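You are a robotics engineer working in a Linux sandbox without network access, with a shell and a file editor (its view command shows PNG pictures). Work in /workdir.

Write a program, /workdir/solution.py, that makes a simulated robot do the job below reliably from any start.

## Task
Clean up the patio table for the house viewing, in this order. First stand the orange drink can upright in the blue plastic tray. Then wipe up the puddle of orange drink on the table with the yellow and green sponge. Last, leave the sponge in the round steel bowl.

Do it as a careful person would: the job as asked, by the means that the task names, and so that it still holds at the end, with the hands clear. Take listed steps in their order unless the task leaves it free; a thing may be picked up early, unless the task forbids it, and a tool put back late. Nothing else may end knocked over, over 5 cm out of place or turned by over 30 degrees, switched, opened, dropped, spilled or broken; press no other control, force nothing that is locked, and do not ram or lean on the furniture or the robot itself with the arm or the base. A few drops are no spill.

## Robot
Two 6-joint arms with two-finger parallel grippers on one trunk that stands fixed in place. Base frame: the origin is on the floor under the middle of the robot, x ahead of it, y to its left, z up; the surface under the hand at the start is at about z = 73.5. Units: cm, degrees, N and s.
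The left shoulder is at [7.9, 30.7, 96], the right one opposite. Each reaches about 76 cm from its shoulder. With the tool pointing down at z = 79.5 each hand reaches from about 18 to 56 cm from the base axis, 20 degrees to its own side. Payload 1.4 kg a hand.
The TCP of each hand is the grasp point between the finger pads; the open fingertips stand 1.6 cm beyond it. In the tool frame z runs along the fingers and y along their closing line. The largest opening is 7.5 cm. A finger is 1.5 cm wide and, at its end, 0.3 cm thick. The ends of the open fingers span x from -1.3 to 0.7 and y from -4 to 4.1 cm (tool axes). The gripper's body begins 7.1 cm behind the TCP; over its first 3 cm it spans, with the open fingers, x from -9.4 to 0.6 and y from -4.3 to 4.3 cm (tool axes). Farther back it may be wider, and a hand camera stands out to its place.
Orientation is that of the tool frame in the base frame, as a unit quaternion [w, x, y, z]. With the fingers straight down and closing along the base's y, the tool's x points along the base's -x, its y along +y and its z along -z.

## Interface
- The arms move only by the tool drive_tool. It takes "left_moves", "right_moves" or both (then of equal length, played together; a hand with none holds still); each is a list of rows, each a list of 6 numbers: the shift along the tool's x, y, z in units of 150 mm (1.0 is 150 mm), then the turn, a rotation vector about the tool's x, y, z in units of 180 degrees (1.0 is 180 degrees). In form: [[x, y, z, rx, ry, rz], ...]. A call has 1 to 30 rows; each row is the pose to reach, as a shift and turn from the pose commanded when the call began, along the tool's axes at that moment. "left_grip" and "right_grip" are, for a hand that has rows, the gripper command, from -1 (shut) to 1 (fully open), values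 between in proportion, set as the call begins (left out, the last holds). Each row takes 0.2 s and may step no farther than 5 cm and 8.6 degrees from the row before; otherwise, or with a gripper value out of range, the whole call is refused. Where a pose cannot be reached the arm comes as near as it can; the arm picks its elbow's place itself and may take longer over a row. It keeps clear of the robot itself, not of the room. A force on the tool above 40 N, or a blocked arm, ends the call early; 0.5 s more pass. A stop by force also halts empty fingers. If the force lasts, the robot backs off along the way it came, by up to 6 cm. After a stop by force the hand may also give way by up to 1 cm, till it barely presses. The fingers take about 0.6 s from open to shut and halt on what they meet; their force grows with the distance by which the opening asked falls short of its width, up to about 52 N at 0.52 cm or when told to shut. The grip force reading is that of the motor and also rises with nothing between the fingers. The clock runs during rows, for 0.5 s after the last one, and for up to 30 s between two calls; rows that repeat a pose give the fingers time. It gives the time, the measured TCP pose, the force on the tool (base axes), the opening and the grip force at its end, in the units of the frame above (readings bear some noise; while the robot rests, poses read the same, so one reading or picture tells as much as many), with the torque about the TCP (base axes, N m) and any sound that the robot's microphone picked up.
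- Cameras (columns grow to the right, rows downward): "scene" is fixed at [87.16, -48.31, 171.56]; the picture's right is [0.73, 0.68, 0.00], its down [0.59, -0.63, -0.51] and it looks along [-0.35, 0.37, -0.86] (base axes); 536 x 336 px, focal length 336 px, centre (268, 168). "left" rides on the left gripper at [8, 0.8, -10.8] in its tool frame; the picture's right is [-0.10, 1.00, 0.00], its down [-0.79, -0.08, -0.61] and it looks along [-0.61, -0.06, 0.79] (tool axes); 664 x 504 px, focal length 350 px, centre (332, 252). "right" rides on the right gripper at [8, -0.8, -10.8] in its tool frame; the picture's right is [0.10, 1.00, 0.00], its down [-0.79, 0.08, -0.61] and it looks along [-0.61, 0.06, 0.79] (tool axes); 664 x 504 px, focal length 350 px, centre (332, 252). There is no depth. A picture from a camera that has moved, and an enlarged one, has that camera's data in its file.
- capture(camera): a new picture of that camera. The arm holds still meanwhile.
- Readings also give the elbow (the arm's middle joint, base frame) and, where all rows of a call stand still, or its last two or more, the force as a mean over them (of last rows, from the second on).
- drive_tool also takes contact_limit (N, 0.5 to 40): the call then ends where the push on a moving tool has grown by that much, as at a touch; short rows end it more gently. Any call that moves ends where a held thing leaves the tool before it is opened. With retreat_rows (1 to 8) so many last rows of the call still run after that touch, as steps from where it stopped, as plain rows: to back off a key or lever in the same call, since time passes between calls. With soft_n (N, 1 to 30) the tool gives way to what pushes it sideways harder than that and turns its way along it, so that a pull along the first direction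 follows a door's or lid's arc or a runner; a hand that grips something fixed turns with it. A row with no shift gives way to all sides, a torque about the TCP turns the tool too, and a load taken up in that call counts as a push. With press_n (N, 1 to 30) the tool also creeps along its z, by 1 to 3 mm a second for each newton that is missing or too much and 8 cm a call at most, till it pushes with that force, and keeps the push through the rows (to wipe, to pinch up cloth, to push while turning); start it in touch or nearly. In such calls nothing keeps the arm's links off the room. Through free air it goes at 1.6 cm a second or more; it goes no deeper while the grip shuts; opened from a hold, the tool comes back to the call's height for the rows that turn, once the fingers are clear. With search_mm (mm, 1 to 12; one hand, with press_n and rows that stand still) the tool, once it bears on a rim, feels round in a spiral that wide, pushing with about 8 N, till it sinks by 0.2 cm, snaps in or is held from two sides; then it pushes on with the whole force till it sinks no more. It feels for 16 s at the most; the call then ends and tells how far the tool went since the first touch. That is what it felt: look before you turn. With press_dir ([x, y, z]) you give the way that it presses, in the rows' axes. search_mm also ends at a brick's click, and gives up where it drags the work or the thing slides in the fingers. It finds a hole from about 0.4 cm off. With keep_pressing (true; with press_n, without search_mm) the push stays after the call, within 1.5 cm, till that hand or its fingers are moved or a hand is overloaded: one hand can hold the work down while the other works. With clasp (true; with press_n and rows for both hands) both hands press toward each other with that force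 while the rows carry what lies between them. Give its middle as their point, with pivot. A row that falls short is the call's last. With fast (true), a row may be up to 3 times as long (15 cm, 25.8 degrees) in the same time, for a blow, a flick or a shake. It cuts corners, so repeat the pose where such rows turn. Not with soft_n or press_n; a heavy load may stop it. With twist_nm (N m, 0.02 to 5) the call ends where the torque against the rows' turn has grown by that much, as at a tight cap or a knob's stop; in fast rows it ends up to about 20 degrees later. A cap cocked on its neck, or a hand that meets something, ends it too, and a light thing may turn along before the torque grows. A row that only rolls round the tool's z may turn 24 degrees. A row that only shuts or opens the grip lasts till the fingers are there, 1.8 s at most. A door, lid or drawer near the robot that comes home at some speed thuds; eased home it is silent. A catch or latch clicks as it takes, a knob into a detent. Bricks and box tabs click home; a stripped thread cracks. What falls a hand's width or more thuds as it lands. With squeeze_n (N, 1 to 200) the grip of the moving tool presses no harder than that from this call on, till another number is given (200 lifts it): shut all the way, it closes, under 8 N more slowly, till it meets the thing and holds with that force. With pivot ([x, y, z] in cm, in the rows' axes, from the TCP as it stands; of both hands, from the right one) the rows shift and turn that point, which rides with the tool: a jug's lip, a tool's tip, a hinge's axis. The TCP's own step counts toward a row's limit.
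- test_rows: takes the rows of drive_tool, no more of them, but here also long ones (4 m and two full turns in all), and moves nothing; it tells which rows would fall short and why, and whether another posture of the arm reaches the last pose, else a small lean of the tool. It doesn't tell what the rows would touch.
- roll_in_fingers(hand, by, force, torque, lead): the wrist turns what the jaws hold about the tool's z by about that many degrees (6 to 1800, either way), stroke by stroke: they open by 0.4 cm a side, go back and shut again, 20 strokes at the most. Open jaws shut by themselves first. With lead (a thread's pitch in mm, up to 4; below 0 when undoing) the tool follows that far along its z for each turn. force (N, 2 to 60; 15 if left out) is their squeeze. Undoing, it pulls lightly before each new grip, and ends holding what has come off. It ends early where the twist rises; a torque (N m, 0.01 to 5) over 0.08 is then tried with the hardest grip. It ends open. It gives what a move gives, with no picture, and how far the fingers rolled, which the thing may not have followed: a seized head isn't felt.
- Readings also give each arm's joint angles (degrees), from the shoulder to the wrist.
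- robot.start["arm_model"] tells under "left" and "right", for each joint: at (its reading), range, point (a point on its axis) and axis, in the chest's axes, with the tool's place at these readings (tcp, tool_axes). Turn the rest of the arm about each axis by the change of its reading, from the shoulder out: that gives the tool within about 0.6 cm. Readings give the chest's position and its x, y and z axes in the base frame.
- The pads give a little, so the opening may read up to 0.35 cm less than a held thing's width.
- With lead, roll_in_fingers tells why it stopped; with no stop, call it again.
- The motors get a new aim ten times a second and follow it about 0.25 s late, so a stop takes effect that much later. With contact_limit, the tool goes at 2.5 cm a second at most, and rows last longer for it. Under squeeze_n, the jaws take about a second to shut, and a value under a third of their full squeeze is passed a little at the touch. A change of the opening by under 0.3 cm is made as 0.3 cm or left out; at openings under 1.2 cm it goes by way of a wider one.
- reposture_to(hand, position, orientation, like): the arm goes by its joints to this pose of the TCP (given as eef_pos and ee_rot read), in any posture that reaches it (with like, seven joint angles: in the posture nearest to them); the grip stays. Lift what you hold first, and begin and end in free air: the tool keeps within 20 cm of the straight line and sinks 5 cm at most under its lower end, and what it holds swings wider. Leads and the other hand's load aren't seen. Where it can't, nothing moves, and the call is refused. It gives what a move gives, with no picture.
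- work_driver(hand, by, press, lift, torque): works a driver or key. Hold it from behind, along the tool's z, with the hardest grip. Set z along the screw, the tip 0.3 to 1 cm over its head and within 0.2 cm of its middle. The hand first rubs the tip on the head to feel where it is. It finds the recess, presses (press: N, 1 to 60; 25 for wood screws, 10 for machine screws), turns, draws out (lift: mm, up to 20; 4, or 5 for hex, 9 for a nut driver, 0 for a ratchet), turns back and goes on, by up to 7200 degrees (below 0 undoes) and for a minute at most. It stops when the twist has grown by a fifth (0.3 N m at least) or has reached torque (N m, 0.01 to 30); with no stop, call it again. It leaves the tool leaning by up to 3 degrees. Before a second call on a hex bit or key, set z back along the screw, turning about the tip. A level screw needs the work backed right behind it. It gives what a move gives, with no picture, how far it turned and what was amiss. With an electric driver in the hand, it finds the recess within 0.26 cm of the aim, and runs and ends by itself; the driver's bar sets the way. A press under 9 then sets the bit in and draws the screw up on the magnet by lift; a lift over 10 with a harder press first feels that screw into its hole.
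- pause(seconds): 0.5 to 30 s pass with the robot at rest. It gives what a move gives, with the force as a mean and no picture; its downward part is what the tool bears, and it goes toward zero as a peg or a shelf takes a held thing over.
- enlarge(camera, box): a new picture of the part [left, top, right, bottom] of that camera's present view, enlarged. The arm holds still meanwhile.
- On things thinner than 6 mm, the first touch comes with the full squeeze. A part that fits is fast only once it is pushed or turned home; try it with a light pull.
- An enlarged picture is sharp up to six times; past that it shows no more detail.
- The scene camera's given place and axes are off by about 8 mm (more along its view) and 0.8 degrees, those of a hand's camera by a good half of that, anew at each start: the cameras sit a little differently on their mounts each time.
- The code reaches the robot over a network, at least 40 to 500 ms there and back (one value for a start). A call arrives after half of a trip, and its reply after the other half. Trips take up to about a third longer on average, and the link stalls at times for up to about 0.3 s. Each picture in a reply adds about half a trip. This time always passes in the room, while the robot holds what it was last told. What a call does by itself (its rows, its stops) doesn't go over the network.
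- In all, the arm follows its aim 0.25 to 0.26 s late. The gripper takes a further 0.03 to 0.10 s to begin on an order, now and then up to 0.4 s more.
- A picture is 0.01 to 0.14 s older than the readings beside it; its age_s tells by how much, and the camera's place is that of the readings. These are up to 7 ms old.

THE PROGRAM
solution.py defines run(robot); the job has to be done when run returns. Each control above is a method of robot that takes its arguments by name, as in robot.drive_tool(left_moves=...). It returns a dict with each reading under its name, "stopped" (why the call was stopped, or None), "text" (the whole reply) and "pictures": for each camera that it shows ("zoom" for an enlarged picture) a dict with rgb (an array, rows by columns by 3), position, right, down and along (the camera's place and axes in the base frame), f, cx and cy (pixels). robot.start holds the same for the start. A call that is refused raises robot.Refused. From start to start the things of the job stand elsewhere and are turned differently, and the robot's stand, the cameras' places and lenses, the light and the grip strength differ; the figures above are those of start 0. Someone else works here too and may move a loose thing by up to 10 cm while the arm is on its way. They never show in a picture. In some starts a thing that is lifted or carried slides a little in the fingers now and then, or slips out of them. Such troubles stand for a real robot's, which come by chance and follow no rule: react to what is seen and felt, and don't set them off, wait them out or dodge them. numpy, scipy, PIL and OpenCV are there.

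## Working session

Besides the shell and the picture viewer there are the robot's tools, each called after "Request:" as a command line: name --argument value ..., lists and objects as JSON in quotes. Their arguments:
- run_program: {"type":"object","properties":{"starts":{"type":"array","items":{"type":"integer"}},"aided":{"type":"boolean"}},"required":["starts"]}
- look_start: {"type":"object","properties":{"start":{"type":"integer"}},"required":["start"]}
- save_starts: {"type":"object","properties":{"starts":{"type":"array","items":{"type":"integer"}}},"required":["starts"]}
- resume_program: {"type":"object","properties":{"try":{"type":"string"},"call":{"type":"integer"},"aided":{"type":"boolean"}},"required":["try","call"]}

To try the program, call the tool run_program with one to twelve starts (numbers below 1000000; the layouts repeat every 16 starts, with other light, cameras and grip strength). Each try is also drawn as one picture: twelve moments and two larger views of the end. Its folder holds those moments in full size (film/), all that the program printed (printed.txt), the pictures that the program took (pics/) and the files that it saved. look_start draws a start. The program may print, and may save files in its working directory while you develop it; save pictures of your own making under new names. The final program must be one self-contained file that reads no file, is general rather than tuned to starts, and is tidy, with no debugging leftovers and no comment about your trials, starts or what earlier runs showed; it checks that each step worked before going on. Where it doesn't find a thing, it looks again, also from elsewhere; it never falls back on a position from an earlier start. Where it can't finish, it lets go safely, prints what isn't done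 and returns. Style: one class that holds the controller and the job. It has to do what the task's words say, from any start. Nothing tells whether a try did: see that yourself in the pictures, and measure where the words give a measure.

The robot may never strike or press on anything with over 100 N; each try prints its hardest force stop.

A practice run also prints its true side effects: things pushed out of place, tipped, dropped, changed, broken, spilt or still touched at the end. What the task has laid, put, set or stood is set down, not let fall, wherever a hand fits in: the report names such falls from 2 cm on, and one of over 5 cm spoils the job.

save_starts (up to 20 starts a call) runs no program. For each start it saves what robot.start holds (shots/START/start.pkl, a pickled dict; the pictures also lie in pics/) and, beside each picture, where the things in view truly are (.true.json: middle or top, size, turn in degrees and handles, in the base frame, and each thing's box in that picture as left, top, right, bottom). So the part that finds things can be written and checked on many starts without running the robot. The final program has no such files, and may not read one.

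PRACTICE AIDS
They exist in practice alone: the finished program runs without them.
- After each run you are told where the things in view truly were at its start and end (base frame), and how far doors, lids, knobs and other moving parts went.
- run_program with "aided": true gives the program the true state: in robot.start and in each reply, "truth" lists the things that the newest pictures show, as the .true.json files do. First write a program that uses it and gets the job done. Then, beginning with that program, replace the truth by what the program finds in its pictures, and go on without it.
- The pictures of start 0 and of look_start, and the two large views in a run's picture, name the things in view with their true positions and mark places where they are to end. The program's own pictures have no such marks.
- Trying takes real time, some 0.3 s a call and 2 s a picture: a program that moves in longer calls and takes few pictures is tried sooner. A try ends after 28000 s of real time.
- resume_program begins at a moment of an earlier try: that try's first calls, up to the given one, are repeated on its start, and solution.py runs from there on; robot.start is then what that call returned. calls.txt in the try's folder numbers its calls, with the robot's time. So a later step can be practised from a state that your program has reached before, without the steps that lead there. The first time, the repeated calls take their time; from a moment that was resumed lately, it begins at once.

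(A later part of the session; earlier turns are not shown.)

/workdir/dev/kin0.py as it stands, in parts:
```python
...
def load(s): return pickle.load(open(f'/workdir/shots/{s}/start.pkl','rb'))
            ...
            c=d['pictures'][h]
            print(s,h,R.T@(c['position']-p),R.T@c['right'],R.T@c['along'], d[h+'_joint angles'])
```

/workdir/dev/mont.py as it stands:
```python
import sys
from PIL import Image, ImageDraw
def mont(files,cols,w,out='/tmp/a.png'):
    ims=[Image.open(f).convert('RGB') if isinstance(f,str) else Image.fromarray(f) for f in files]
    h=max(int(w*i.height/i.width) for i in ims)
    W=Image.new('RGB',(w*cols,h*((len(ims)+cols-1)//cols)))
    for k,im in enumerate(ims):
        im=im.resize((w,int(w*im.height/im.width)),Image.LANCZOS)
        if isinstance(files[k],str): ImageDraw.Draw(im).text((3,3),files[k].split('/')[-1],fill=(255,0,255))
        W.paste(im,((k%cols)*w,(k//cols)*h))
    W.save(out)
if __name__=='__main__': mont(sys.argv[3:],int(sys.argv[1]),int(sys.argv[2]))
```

```bash
mkdir -p /workdir/src; cd /workdir; cat > src/vision.py <<'E'
import math
from types import SimpleNamespace

import cv2
import numpy as np
from scipy.spatial.transform import Rotation

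TABLE = 73.5
UP = np.array([0.0, 0.0, 1.0])


def turn(degrees):
    return Rotation.from_rotvec(np.radians(degrees)).as_matrix()


def ring(radius, z, count=36):
    angle = np.linspace(0, 2 * np.pi, count, endpoint=False)
    return np.c_[radius * np.cos(angle), radius * np.sin(angle), np.full(count, z)]


def slab(length, width, corner, z):
    angle = np.radians([quarter + step for quarter in (0, 90, 180, 270) for step in (0.1, 22, 45, 68, 89.9)])
    rim = np.c_[np.cos(angle), np.sin(angle)]
    return np.c_[np.sign(rim) * [length / 2 - corner, width / 2 - corner] + corner * rim, np.full(len(angle), z)]


def placed(points, pose):
    """Points of a thing that stands on the table at pose (x, y, yaw), in the base frame."""
    c, s = math.cos(math.radians(pose[2])), math.sin(math.radians(pose[2]))
    return points @ np.array([[c, s, 0], [-s, c, 0], [0, 0, 1]]) + [pose[0], pose[1], TABLE]


SHAPES = {
    "tray": np.vstack([slab(22, 16, 2, 5.5), slab(22, 16, 2, 5.2), slab(18.8, 12.8, 1.5, 0.2)]),
    "sponge": np.vstack([slab(9, 6, 0.7, 3.1), slab(9, 6, 0.7, 0.1)]),
    "can": np.vstack([ring(r, z) for r, z in ((2.9, 0.35), (3.3, 0.9), (3.3, 9.9), (2.75, 10.9))]),
    "bowl": ring(7.7, 5.45, 48),
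}
SLOTS = {name: np.arange(start, start + size) for name, start, size in (
    ("tray", 0, 3), ("sponge", 3, 3), ("can", 6, 3), ("bowl", 9, 3), ("scene", 12, 6), ("left", 18, 6), ("right", 24, 6))}
FINGER = np.array([[0.7, 5.16, -2.73], [0.7, 4.7, -1.61], [0.7, 4.46, -0.97], [0.7, 4.32, -0.26], [0.7, 3.98, 1.72],
                   [0.59, 3.75, 1.85], [-0.54, 3.75, 1.66], [-1.12, 3.75, 1.26], [-2.35, 3.75, -0.45]])


def make_view(picture, camera, pivot=None):
    rgb = np.asarray(picture["rgb"])
    u, _, vt = np.linalg.svd(np.array([picture["right"], picture["down"], picture["along"]], float))
    origin = np.array(picture["position"], float)
    hsv = cv2.cvtColor(cv2.GaussianBlur(rgb.astype(np.float32) / 255, (0, 0), 0.7), cv2.COLOR_RGB2HSV)
    return SimpleNamespace(camera=camera, rgb=rgb, hsv=hsv, origin=origin, axes=u @ vt, f=picture["f"],
                           centre=np.array([picture["cx"], picture["cy"]], float),
                           pivot=origin if pivot is None else pivot, hidden=np.zeros(rgb.shape[:2], np.uint8))


def corrected(view, state):
    """The view with its camera's estimated error (a turn about the pivot and a shift) taken out."""
    error = state[SLOTS[view.camera]]
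    rot = turn(error[:3])
    origin = view.pivot + rot @ (view.origin - view.pivot) + error[3:]
    return SimpleNamespace(**{**vars(view), "axes": view.axes @ rot.T, "origin": origin})


def project(view, points):
    local = (points - view.origin) @ view.axes.T
    return view.centre + view.f * local[..., :2] / np.maximum(local[..., 2:], 1.0)


def on_plane(view, pixels, z):
    rays = np.c_[(pixels - view.centre) / view.f, np.ones(len(pixels))] @ view.axes
    return view.origin + rays * ((z - view.origin[2]) / np.minimum(rays[:, 2:], -1e-3))


def sample(image, pixels):
    column = np.clip(pixels[..., 0], 0, image.shape[1] - 1).astype(int)
    row = np.clip(pixels[..., 1], 0, image.shape[0] - 1).astype(int)
    return image[row, column]


def visible(view, pixels):
    return (pixels > 0).all(-1) & (pixels < view.hidden.shape[::-1]).all(-1) & (sample(view.hidden, pixels) == 0)


def hull_of(pixels):
    return pixels[cv2.convexHull(pixels.astype(np.float32), returnPoints=False)[:, 0]]


def outside(hull, points):
    """How far points lie outside a convex polygon; negative inside."""
    edge = np.roll(hull, -1, 0) - hull
    normal = np.c_[edge[:, 1], -edge[:, 0]] / (np.hypot(*edge.T)[:, None] + 1e-9)
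    return (points @ normal.T - (normal * hull).sum(1)).max(1)


def stencil(view, pixels, margin=0):
    image = np.zeros_like(view.hidden)
    hull = np.clip(hull_of(pixels), -9999, 9999).astype(np.int32)
    cv2.fillPoly(image, [hull], 1)
    if margin:
        cv2.polylines(image, [hull], True, 1, 2 * margin)
    return image


def edge_field(rgb):
    grey = np.log(cv2.GaussianBlur(rgb.astype(np.float32), (0, 0), 1).mean(2) + 8)
    field = np.dstack([cv2.Sobel(grey, -1, 1, 0), cv2.Sobel(grey, -1, 0, 1)]) / 8
    return field / (np.linalg.norm(field, axis=2, keepdims=True) + 0.03)


def mount_offset(view, tcp, rot):
    """The shift of a hand camera, in tool axes, that brings the open fingers' outline onto its picture."""
    camera = SimpleNamespace(origin=rot.T @ (view.origin - tcp), axes=view.axes @ rot, f=view.f, centre=view.centre)
    points, normals = [], []
    for side in (-1, 1):
        line = FINGER * [1, side, 1]
        for a, b in zip(line, line[1:]):
            du, dv = project(camera, b) - project(camera, a)
            length = math.hypot(du, dv)
            count = int(length / 4) + 2
            points += [a + (b - a) * (i + 0.5) / count for i in range(count)]
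            normals += [(-side * dv / length, side * du / length)] * count
    field, points, best = edge_field(view.rgb), np.array(points), np.zeros(3)
    for across, along, counts in ((1.5, 2.0, (43, 17)), (0.1, 0.3, (9, 9))):
        lateral, depth = np.linspace(-across, across, counts[0]), np.linspace(-along, along, counts[1])
        shifts = best + np.stack(np.meshgrid(lateral, lateral, depth), -1).reshape(-1, 3) @ camera.axes
        score = (sample(field, project(camera, points - shifts[:, None])) * normals).sum(2).mean(1)
        best = shifts[score.argmax()]
    return best - [-0.09, -0.05, 0.44]


def gripper_parts(width):
    """Convex pieces of the gripper as its own camera sees it, in tool axes."""
    parts = [np.array([[x, y, z] for y in (-6.2, 6.2) for x, z in ((0.7, -6), (0.7, -9), (-9, -6))])]
    root = np.vstack([FINGER[[0, 2, 8]], [[0.7, 6.2, -4.7], [0.7, 6.2, -6.6], [-7, 3.75, -6.6]]])
    for side in (-1, 1):
        parts += [(part + [0, (width - 7.5) / 2, 0]) * [1, side, 1] for part in (FINGER[2:], root)]
    return parts


def colour_masks(view, kind):
    """Masks of a thing's colour, from loose to strict."""
    hue, sat, val = view.hsv.transpose(2, 0, 1)

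    def band(low, high, least):
        return (hue > low) & (hue < high) & (sat > least) & (val > 0.1) & (view.hidden == 0)

    if kind == "tray":
        return [band(212, 250, least) for least in (0.35, 0.5)]
    if kind == "sponge":
        return [band(92, 170, least) | band(43, 92, least + 0.17) for least in (0.22, 0.29)]
    return [band(14, 38, least) for least in (0.45, 0.56, 0.66)]


def outlines(view, kind, state):
    """Blobs of a thing's colour and rough size on the table, with the free points of their convex outline."""
    seen = corrected(view, state)
    blind = cv2.dilate(view.hidden, np.ones((5, 5)))
    blind[:3] = blind[-3:] = blind[:, :3] = blind[:, -3:] = 1
    height = TABLE + SHAPES[kind][:, 2].mean()
    for mask in colour_masks(view, kind):
        mask = cv2.morphologyEx(mask.astype(np.uint8), cv2.MORPH_CLOSE, np.ones((3, 3)))
        for contour in cv2.findContours(mask, cv2.RETR_EXTERNAL, cv2.CHAIN_APPROX_NONE)[0]:
            if cv2.contourArea(contour) < 40:
                continue
            edge = contour[:, 0] + 0.5
            hull = hull_of(edge)
            middle = on_plane(seen, edge.mean(0)[None], height)[0]
            if not (12 < middle[0] < 110 and abs(middle[1]) < 80):
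                continue
            model = hull_of(project(seen, placed(SHAPES[kind], [*middle[:2], 0])))
            size = cv2.contourArea(hull.astype(np.float32)) / cv2.contourArea(model.astype(np.float32))
            points = edge[(outside(hull, edge) > -1.5) & (sample(blind, edge) == 0)]
            if 0.2 < size < 3 and len(points) >= 15:
                yield SimpleNamespace(middle=middle, hull=hull, mask=mask, points=points[::max(1, len(points) // 50)])


def misfit(view, kind, points, state):
    """Distances of outline points from the thing's silhouette, in units of their expected scatter."""
    seen, pose = corrected(view, state), state[SLOTS[kind]]
    scatter = math.hypot(0.7, 0.08 * view.f / np.linalg.norm(seen.origin - [pose[0], pose[1], TABLE + 4]))
    return (outside(hull_of(project(seen, placed(SHAPES[kind], pose))), points) + 0.3) / scatter


def adjust(mean, cov, view, found):
    """Iterated Kalman update of the things' places and the cameras' errors from outlines in one view."""
    prior, state = np.linalg.inv(cov), mean.copy()
    for softness in (20, 10, 5, 3, 2, 1.5, 1.5, 1.5):
        info, slope = prior.copy(), prior @ (state - mean)
        for kind, points in found.items():
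            error = misfit(view, kind, points, state)
            jacobian = np.zeros((len(error), len(state)))
            for index in (*SLOTS[kind], *SLOTS[view.camera]):
                nudged = state.copy()
                nudged[index] += 0.02
                jacobian[:, index] = (misfit(view, kind, points, nudged) - error) / 0.02
            weight = 12 / len(error) / (1 + (error / np.where(error < 0, softness, 2 * softness)) ** 2)
            info += jacobian.T @ (jacobian * weight[:, None])
            slope += jacobian.T @ (weight * error)
        state -= np.linalg.solve(info, slope)
    return state, np.linalg.inv(info)


def loosened(mean, cov, kind, pose):
    """The estimate with all knowledge of one thing dropped, starting afresh from pose."""
    mean, cov, slot = mean.copy(), cov.copy(), SLOTS[kind]
    mean[slot], cov[slot], cov[:, slot] = pose, 0, 0
    cov[slot, slot] = np.array([15, 15, 40]) ** 2
    return mean, cov


def sighting(view, kind, mean, cov):
    """The blob that matches a thing's shape best, if any does, with the pose that this view alone gives."""
    best = None
    for blob in outlines(view, kind, mean):
        yaws = [0]
        if kind != "can":
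            flat = on_plane(corrected(view, mean), blob.hull, TABLE + SHAPES[kind][:, 2].max())[:, :2]
            yaws = cv2.minAreaRect(flat.astype(np.float32))[2] + np.arange(0, 180, 45)
        for yaw in yaws:
            state, spread = adjust(*loosened(mean, cov, kind, [*blob.middle[:2], yaw]), view, {kind: blob.points})
            seen, slot = corrected(view, state), SLOTS[kind]
            model = project(seen, placed(SHAPES[kind], state[slot]))
            expected, covered = stencil(view, model) > view.hidden, stencil(view, blob.hull) > view.hidden
            overlap = (expected & covered).sum() / max(1, (expected | covered).sum())
            shown = expected.sum() / max(1, cv2.contourArea(hull_of(model).astype(np.float32)))
            agree = (abs(misfit(view, kind, blob.points, state)) < 1.5).mean()
            camera = SLOTS[view.camera]
            strain = (state - mean)[camera] @ np.linalg.solve(cov[np.ix_(camera, camera)], (state - mean)[camera])
            lid = 0
            if kind == "can":
                pixels = project(seen, placed(np.vstack([ring(1.8, 11.3, 12), ring(0.9, 11.3, 6)]), state[slot]))
                lid = (sample(blob.mask, pixels) * visible(view, pixels)).mean() * (seen.origin[2] > TABLE + 13)
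            score = overlap + 0.4 * agree + 0.1 * min(shown, 1) - 0.01 * strain - lid
            if best is None or score > best.score:
                best = SimpleNamespace(score=score, pose=state[slot], cov=spread[np.ix_(slot, slot)], points=blob.points,
                                       dbg=np.round([overlap, agree, shown, strain, lid], 2), state=state)
    return best
E
cat > dev/tv.py <<'E'
import sys,time,pickle,json,glob;sys.path[:0]=['/workdir/src','/workdir/dev']
from vision import *
from kin0 import load
np.set_printoptions(precision=2,suppress=True,linewidth=200)
NAMES={'drink can':'can','blue plastic tray':'tray','sponge':'sponge','dog bowl':'bowl'}
def tposes(things):
    out={}
    for t in things:
        k=NAMES.get(t['name'])
        if not k: continue
        yaw=t.get('yaw',0)
        if 'corners' in t:
            c=np.array(t['corners'])[:,:2];a,b=c[1]-c[0],c[2]-c[1];d=a if np.linalg.norm(a)>np.linalg.norm(b) else b;yaw=np.degrees(np.arctan2(d[1],d[0]))
        out[k]=np.array([*t['centre'][:2],yaw])
    return out
def layout(s):
    th=[]
    for q in (s%16,s%16+16):
        for f in glob.glob(f'/workdir/shots/{q}/pics/*.true.json'): th+=json.load(open(f))['things']
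    return tposes(th)
def pose(o,h):
    w,x,y,z=o[h+'_ee_rot'];return np.array(o[h+'_eef_pos'],float),Rotation.from_quat([x,y,z,w]).as_matrix()
def view_of(o,pic,cam,off=None):
    if cam=='scene': return make_view(pic,cam)
    p,R=pose(o,cam);v=make_view(pic,cam,p)
    if off is None: off=mount_offset(v,p,R)
    v.origin=v.origin+R@off;v.off=off;v.R=R;v.q=o[cam+'_joint angles']
    for part in gripper_parts(o[cam+'_grip_width']): v.hidden|=stencil(v,project(v,p+part@R.T),5)
    return v
def prior():
    return np.zeros(30),np.diag(np.array([15,15,40]*4+[.6]*3+[.7]*3+([3]*3+[.3]*3)*2)**2.)
def allviews():
    for s in range(32):
        d=load(s)
        for cam in ('scene','left','right'): yield f's{s}{cam[0]}',view_of(d,d['pictures'][cam],cam),layout(s)
def runviews(pat='007_*'):
    for f in sorted(glob.glob(f'/workdir/runs/{pat}/log.pkl')):
        L=pickle.load(open(f,'rb'));last=None;tp=layout(int(f.split('start')[1].split('/')[0]))
        for i,(tag,o) in enumerate(L):
            if 'left_eef_pos' in o: last=o
            tp={**tp,**tposes(o.get('truth',[]))}
            for cam,pic in o.get('pictures',{}).items():
                if cam!='zoom': yield f.split('/')[-2][4:]+f'_{i}{cam[0]}',view_of(last,pic,cam),tp
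if __name__=='__main__':
    res=[]
    for name,v,tp in (allviews() if sys.argv[1]=='s' else runviews()):
        m,c=prior()
        for kind in ('tray','sponge','can'):
            t=time.time();b=sighting(v,kind,m,c)
            vis=visible(v,project(v,placed(SHAPES[kind],tp[kind]))).mean()
            if b is None: res.append((name,kind,vis,0,None,None,time.time()-t));continue
            e=b.pose-tp[kind];e[2]=0 if kind=='can' else (e[2]+90)%180-90
            res.append((name,kind,vis,b.score,e,b.dbg,time.time()-t))
    pickle.dump(res,open(f'/tmp/res{sys.argv[1]}.pkl','wb'))
E
(time python dev/tv.py s) 2>&1 | tail -5 & (time python dev/tv.py r) 2>&1 | tail -5; wait
cat > dev/tv2.py <<'E'
import pickle,numpy as np
np.set_printoptions(precision=2,suppress=True,linewidth=200)
R=pickle.load(open('/tmp/ress.pkl','rb'))+pickle.load(open('/tmp/resr.pkl','rb'))
for kind in ('tray','sponge','can'):
    r=[x for x in R if x[1]==kind]
    good=[x for x in r if x[4] is not None and np.hypot(*x[4][:2])<6 and abs(x[4][2])<12]
    print(kind,len(r),'good',len(good),'score pct',np.percentile([x[3] for x in good],[0,5,10,25,50,90]),'err',np.percentile([np.hypot(*x[4][:2]) for x in good],[50,90,100]),'time',np.percentile([x[6] for x in r],[50,90,100]))
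    for x in r:
        isgood=any(x is g for g in good)
        if (not isgood and (x[3]>.95 or x[2]>.7)) or (isgood and x[3]<1.05 and x[2]>.7): print('  ',x[0],'vis %.2f sc %.2f'%x[2:4],x[4],x[5])
E
python dev/tv2.py
```

```text
real	0m25.401s
user	0m21.882s
sys	0m2.910s

real	0m26.503s
user	0m22.712s
sys	0m3.297s
tray 179 good 102 score pct [1.16 1.29 1.32 1.4  1.45 1.47] err [1.53 3.69 5.42] time [0.04 0.04 0.06]
   s2l vis 0.58 sc 1.41 [  3.52  -0.83 -87.24] [0.99 1.   0.31 0.8  0.  ]
   s18l vis 0.67 sc 1.34 [ 11.    -0.24 -88.82] [0.98 0.93 0.64 8.51 0.  ]
   s19l vis 0.02 sc 1.42 [ -7.73  11.06 -86.07] [0.99 1.   0.26 0.05 0.  ]
   s21l vis 0.33 sc 1.22 [11.4   2.19  3.03] [ 0.96  0.87  0.46 13.46  0.  ]
   s22r vis 0.32 sc 1.23 [ 4.41  3.72 88.82] [0.86 0.85 0.46 1.2  0.  ]
   start1_13l vis 1.00 sc 0.00 None None
   start1_30r vis 1.00 sc 1.26 [ 6.59 -2.66 87.6 ] [0.94 0.69 1.01 6.05 0.  ]
   start10_30r vis 0.75 sc 0.00 None None
   start13_13l vis 1.00 sc 0.00 None None
   start2_0l vis 0.58 sc 1.41 [  3.52  -0.83 -87.24] [0.99 1.   0.31 0.8  0.  ]
   start2_34r vis 1.00 sc 0.56 [ 21.05   3.98 -60.49] [0.32 0.45 1.04 4.43 0.  ]
   start22_0r vis 0.32 sc 1.23 [ 4.41  3.72 88.82] [0.86 0.85 0.46 1.2  0.  ]
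   start22_42r vis 1.00 sc 0.70 [  3.15  14.61 -36.67] [0.44 0.41 1.02 0.15 0.  ]
   start4_13l vis 1.00 sc 0.00 None None
   start4_32r vis 1.00 sc 0.00 None None
sponge 179 good 98 score pct [1.09 1.21 1.24 1.33 1.4  1.45] err [2.37 4.17 5.72] time [0.04 0.06 0.08]
   s2s vis 1.00 sc 0.95 [10.3  -5.77 10.45] [0.73 0.42 1.06 4.51 0.  ]
   s3l vis 0.00 sc 1.17 [ -4.17 109.58  33.23] [0.93 0.49 0.75 2.59 0.  ]
   s6s vis 1.00 sc 1.35 [-2.53  6.1   5.71] [0.91 0.88 1.08 0.97 0.  ]
   s16r vis 0.72 sc 1.37 [ 6.74 -0.38  2.91] [0.98 0.99 0.71 7.5  0.  ]
   s18s vis 1.00 sc 0.95 [ 25.8  -84.02 -25.01] [0.54 0.77 1.14 0.08 0.  ]
   s19l vis 0.00 sc 1.03 [  8.39 125.46  20.99] [0.86 0.34 0.79 4.19 0.  ]
   s22s vis 1.00 sc 1.31 [-2.45  7.41  6.82] [0.92 0.83 1.06 4.39 0.  ]
   s22l vis 0.75 sc 0.00 None None
   s25l vis 0.50 sc 1.33 [ 11.73 -11.46 -88.82] [0.93 0.91 0.49 1.27 0.  ]
   s30s vis 1.00 sc 1.32 [-2.62  9.32  0.28] [0.88 0.91 1.05 2.47 0.  ]
   s30r vis 0.75 sc 1.38 [ 5.54 -3.7  82.9 ] [0.96 1.   0.2  0.08 0.  ]
   s31r vis 0.93 sc 1.29 [ -9.07  -4.29 -80.59] [0.94 0.81 0.51 2.34 0.  ]
   start10_13l vis 1.00 sc 0.00 None None
   start2_0s vis 1.00 sc 0.95 [10.3  -5.77 10.98] [0.73 0.42 1.06 4.51 0.  ]
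   start2_13l vis 1.00 sc 1.31 [  5.56  -1.6  -15.99] [0.92 0.76 1.05 1.35 0.  ]
   start2_37s vis 1.00 sc 0.94 [10.96 -6.29 11.29] [0.72 0.42 1.09 5.   0.  ]
   start22_0s vis 1.00 sc 1.31 [-2.45  7.41  6.82] [0.92 0.83 1.06 4.39 0.  ]
   start22_0l vis 0.75 sc 0.00 None None
   start22_5l vis 1.00 sc 1.44 [ 3.05  5.87 10.28] [0.97 0.95 1.03 0.96 0.  ]
   start22_9l vis 1.00 sc 1.24 [ 3.85  5.08 10.11] [0.78 0.94 1.03 2.44 0.  ]
   start22_13l vis 1.00 sc 1.25 [ 3.68  3.16 13.59] [0.9  0.77 1.04 5.77 0.  ]
   start22_45s vis 1.00 sc 1.07 [ -0.81   3.92 -12.51] [0.76 0.54 1.08 0.82 0.  ]
   start4_5l vis 0.50 sc 1.40 [  5.31 -10.97 -87.67] [0.96 1.   0.59 2.14 0.  ]
   start4_13l vis 1.00 sc 1.36 [  9.8  -15.45 -65.82] [0.92 0.91 1.07 2.2  0.  ]
can 179 good 127 score pct [0.71 0.83 0.92 1.07 1.2  1.32] err [2.12 3.69 5.88] time [0.02 0.03 0.06]
   s1s vis 1.00 sc 0.92 [0.94 0.54 0.  ] [0.55 0.69 1.06 0.43 0.  ]
   s2s vis 1.00 sc 1.29 [ 8.4 -7.   0. ] [0.89 0.81 1.06 2.47 0.  ]
   s2l vis 0.82 sc 1.02 [ 1.97 -0.61  0.  ] [0.7  0.63 0.86 1.74 0.  ]
   s5s vis 1.00 sc 0.80 [ 1.56 -0.17  0.  ] [0.4  0.77 1.05 0.49 0.  ]
   s5l vis 0.89 sc 0.92 [-0.56  0.14  0.  ] [0.53 0.76 0.93 1.1  0.  ]
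   s6s vis 1.00 sc 0.69 [ 38.8  -77.69   0.  ] [0.52 0.18 1.08 0.79 0.  ]
   s6l vis 0.85 sc 1.01 [3.54 4.35 0.  ] [0.58 0.91 0.73 1.49 0.  ]
   s8s vis 1.00 sc 0.94 [0.11 0.8  0.  ] [0.59 0.64 1.08 0.08 0.  ]
   s9s vis 1.00 sc 0.78 [-1.15 -1.54  0.  ] [0.42 0.66 1.06 0.55 0.  ]
   s11l vis 0.83 sc 1.01 [-2.29 -1.06  0.  ] [0.55 0.97 0.69 0.02 0.  ]
   s12s vis 1.00 sc 0.79 [4.07 7.19 0.  ] [ 0.63  0.41  1.09 10.58  0.  ]
   s12r vis 0.76 sc 0.58 [ 5.68 11.02  0.  ] [0.6  0.43 0.84 6.05 0.22]
   s13s vis 1.00 sc 0.99 [-0.98 -1.91  0.  ] [0.62 0.68 1.07 0.28 0.  ]
   s15s vis 1.00 sc 0.73 [-1.55  1.73  0.  ] [0.36 0.69 1.07 0.68 0.  ]
   s17l vis 0.75 sc 0.47 [ 18.88 -21.96   0.  ] [ 0.6   0.36  1.03 27.05  0.11]
   s18s vis 1.00 sc 1.25 [ 2.95 -5.52  0.  ] [0.88 0.8  1.06 5.53 0.  ]
   s19s vis 1.00 sc 0.92 [-0.86 -0.02  0.  ] [0.6  0.56 1.08 0.46 0.  ]
   s21l vis 0.80 sc 0.00 None None
   s24s vis 1.00 sc -0.20 [  3.53 -30.68   0.  ] [0.59 0.28 1.1  0.31 1.  ]
   s26r vis 0.86 sc 1.35 [3.89 6.35 0.  ] [0.85 1.   1.01 0.24 0.  ]
   s27l vis 0.84 sc 0.69 [ 12.87 -20.11   0.  ] [ 0.7   0.51  1.   20.45  0.11]
   s28s vis 1.00 sc -0.14 [ -6.69 -33.25   0.  ] [0.55 0.39 1.06 0.2  0.94]
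   s31l vis 1.00 sc 0.89 [0.23 0.25 0.  ] [0.51 0.76 1.02 2.59 0.  ]
   start1_0s vis 1.00 sc 0.92 [0.94 0.54 0.  ] [0.55 0.69 1.06 0.43 0.  ]
   start1_9l vis 1.00 sc 0.00 None None
   start1_13l vis 1.00 sc 0.75 [3.21 0.71 0.  ] [ 0.59  0.59  0.88 16.87  0.  ]
   start1_33s vis 1.00 sc 0.89 [0.76 0.6  0.  ] [0.54 0.63 1.06 0.38 0.  ]
   start10_5l vis 1.00 sc 0.71 [ 0.2  -0.13  0.  ] [0.31 0.75 1.01 0.15 0.  ]
   start10_13l vis 1.00 sc 1.02 [ 4.67 -3.14  0.  ] [0.74 0.61 1.02 6.77 0.  ]
   start13_0s vis 1.00 sc 0.99 [-0.98 -1.91  0.  ] [0.62 0.68 1.07 0.28 0.  ]
   start13_9l vis 1.00 sc 0.95 [ 5.29 -3.04  0.  ] [ 0.82  0.67  1.02 11.95  0.11]
   start13_41s vis 1.00 sc 0.99 [-0.98 -1.91  0.  ] [0.62 0.68 1.07 0.28 0.  ]
   start2_0s vis 1.00 sc 1.29 [ 8.4 -7.   0. ] [0.89 0.81 1.06 2.47 0.  ]
   start2_0l vis 0.82 sc 1.02 [ 1.97 -0.61  0.  ] [0.7  0.63 0.86 1.74 0.  ]
   start2_37s vis 1.00 sc 1.36 [ 6.92 -5.69  0.  ] [0.93 0.86 1.06 1.39 0.  ]
   start22_34r vis 0.86 sc 0.96 [1.27 4.63 0.  ] [0.91 0.71 0.97 0.06 0.33]
   start4_9l vis 1.00 sc 0.96 [ 1.49 -2.25  0.  ] [0.76 0.71 1.02 7.75 0.11]
   start4_13l vis 1.00 sc 0.99 [ 0.4  -0.24  0.  ] [ 0.65  0.87  0.96 10.39  0.  ]
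   start7_9l vis 1.00 sc 1.04 [-0.06 -1.48  0.  ] [0.68 0.73 1.02 3.12 0.  ]
   start7_13l vis 1.00 sc 0.94 [ 0.67 -0.45  0.  ] [0.54 0.77 1.02 0.64 0.  ]
```

```bash
cd /workdir; cat > dev/show.py <<'E'
import sys;sys.path[:0]=['/workdir/src','/workdir/dev']
from tv import *
from mont import mont
import itertools
kind=sys.argv[1];names=sys.argv[2:]
def one(name):
    if name[1].isdigit():
        s=int(name[1:-1]);cam={'s':'scene','l':'left','r':'right'}[name[-1]];d=load(s);return view_of(d,d['pictures'][cam],cam),layout(s)
    st=name.split('_')[0]
    for n,v,tp in runviews('007_'+st):
        if n==name: return v,tp
ims=[]
for name in names:
    v,tp=one(name);m,c=prior();b=sighting(v,kind,m,c)
    px=project(v,placed(SHAPES[kind],tp[kind]));ctr=px.mean(0);r=max(35,np.ptp(px,axis=0).max()*.8)
    k=300/(2*r);A=np.array([[k,0,150-k*ctr[0]],[0,k,150-k*ctr[1]]])
    im=cv2.warpAffine(v.rgb,A,(300,300),flags=cv2.INTER_CUBIC)
    ms=sum(x.astype(np.uint8) for x in colour_masks(v,kind))*80
    mm=cv2.warpAffine(np.dstack([ms]*3),A,(300,300),flags=cv2.INTER_NEAREST)
    if b:
        h=hull_of(project(corrected(v,b.state),placed(SHAPES[kind],b.pose)))-.5
        for x in (im,mm):
            cv2.polylines(x,[(h*k+A[:,2]).astype(np.int32)],True,(0,255,0),1)
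            for p in b.points: cv2.circle(x,tuple(((p-.5)*k+A[:,2]).astype(int)),1,(255,0,255),-1)
    cv2.putText(im,name,(2,14),0,.5,(0,255,255));ims+=[im,mm]
mont(ims,6,300)
E
python dev/show.py can s1s s5s s9s s15s s21l s24s s28s start1_9l start1_13l start10_5l start7_13l s31l
```

```text
(no output)
```

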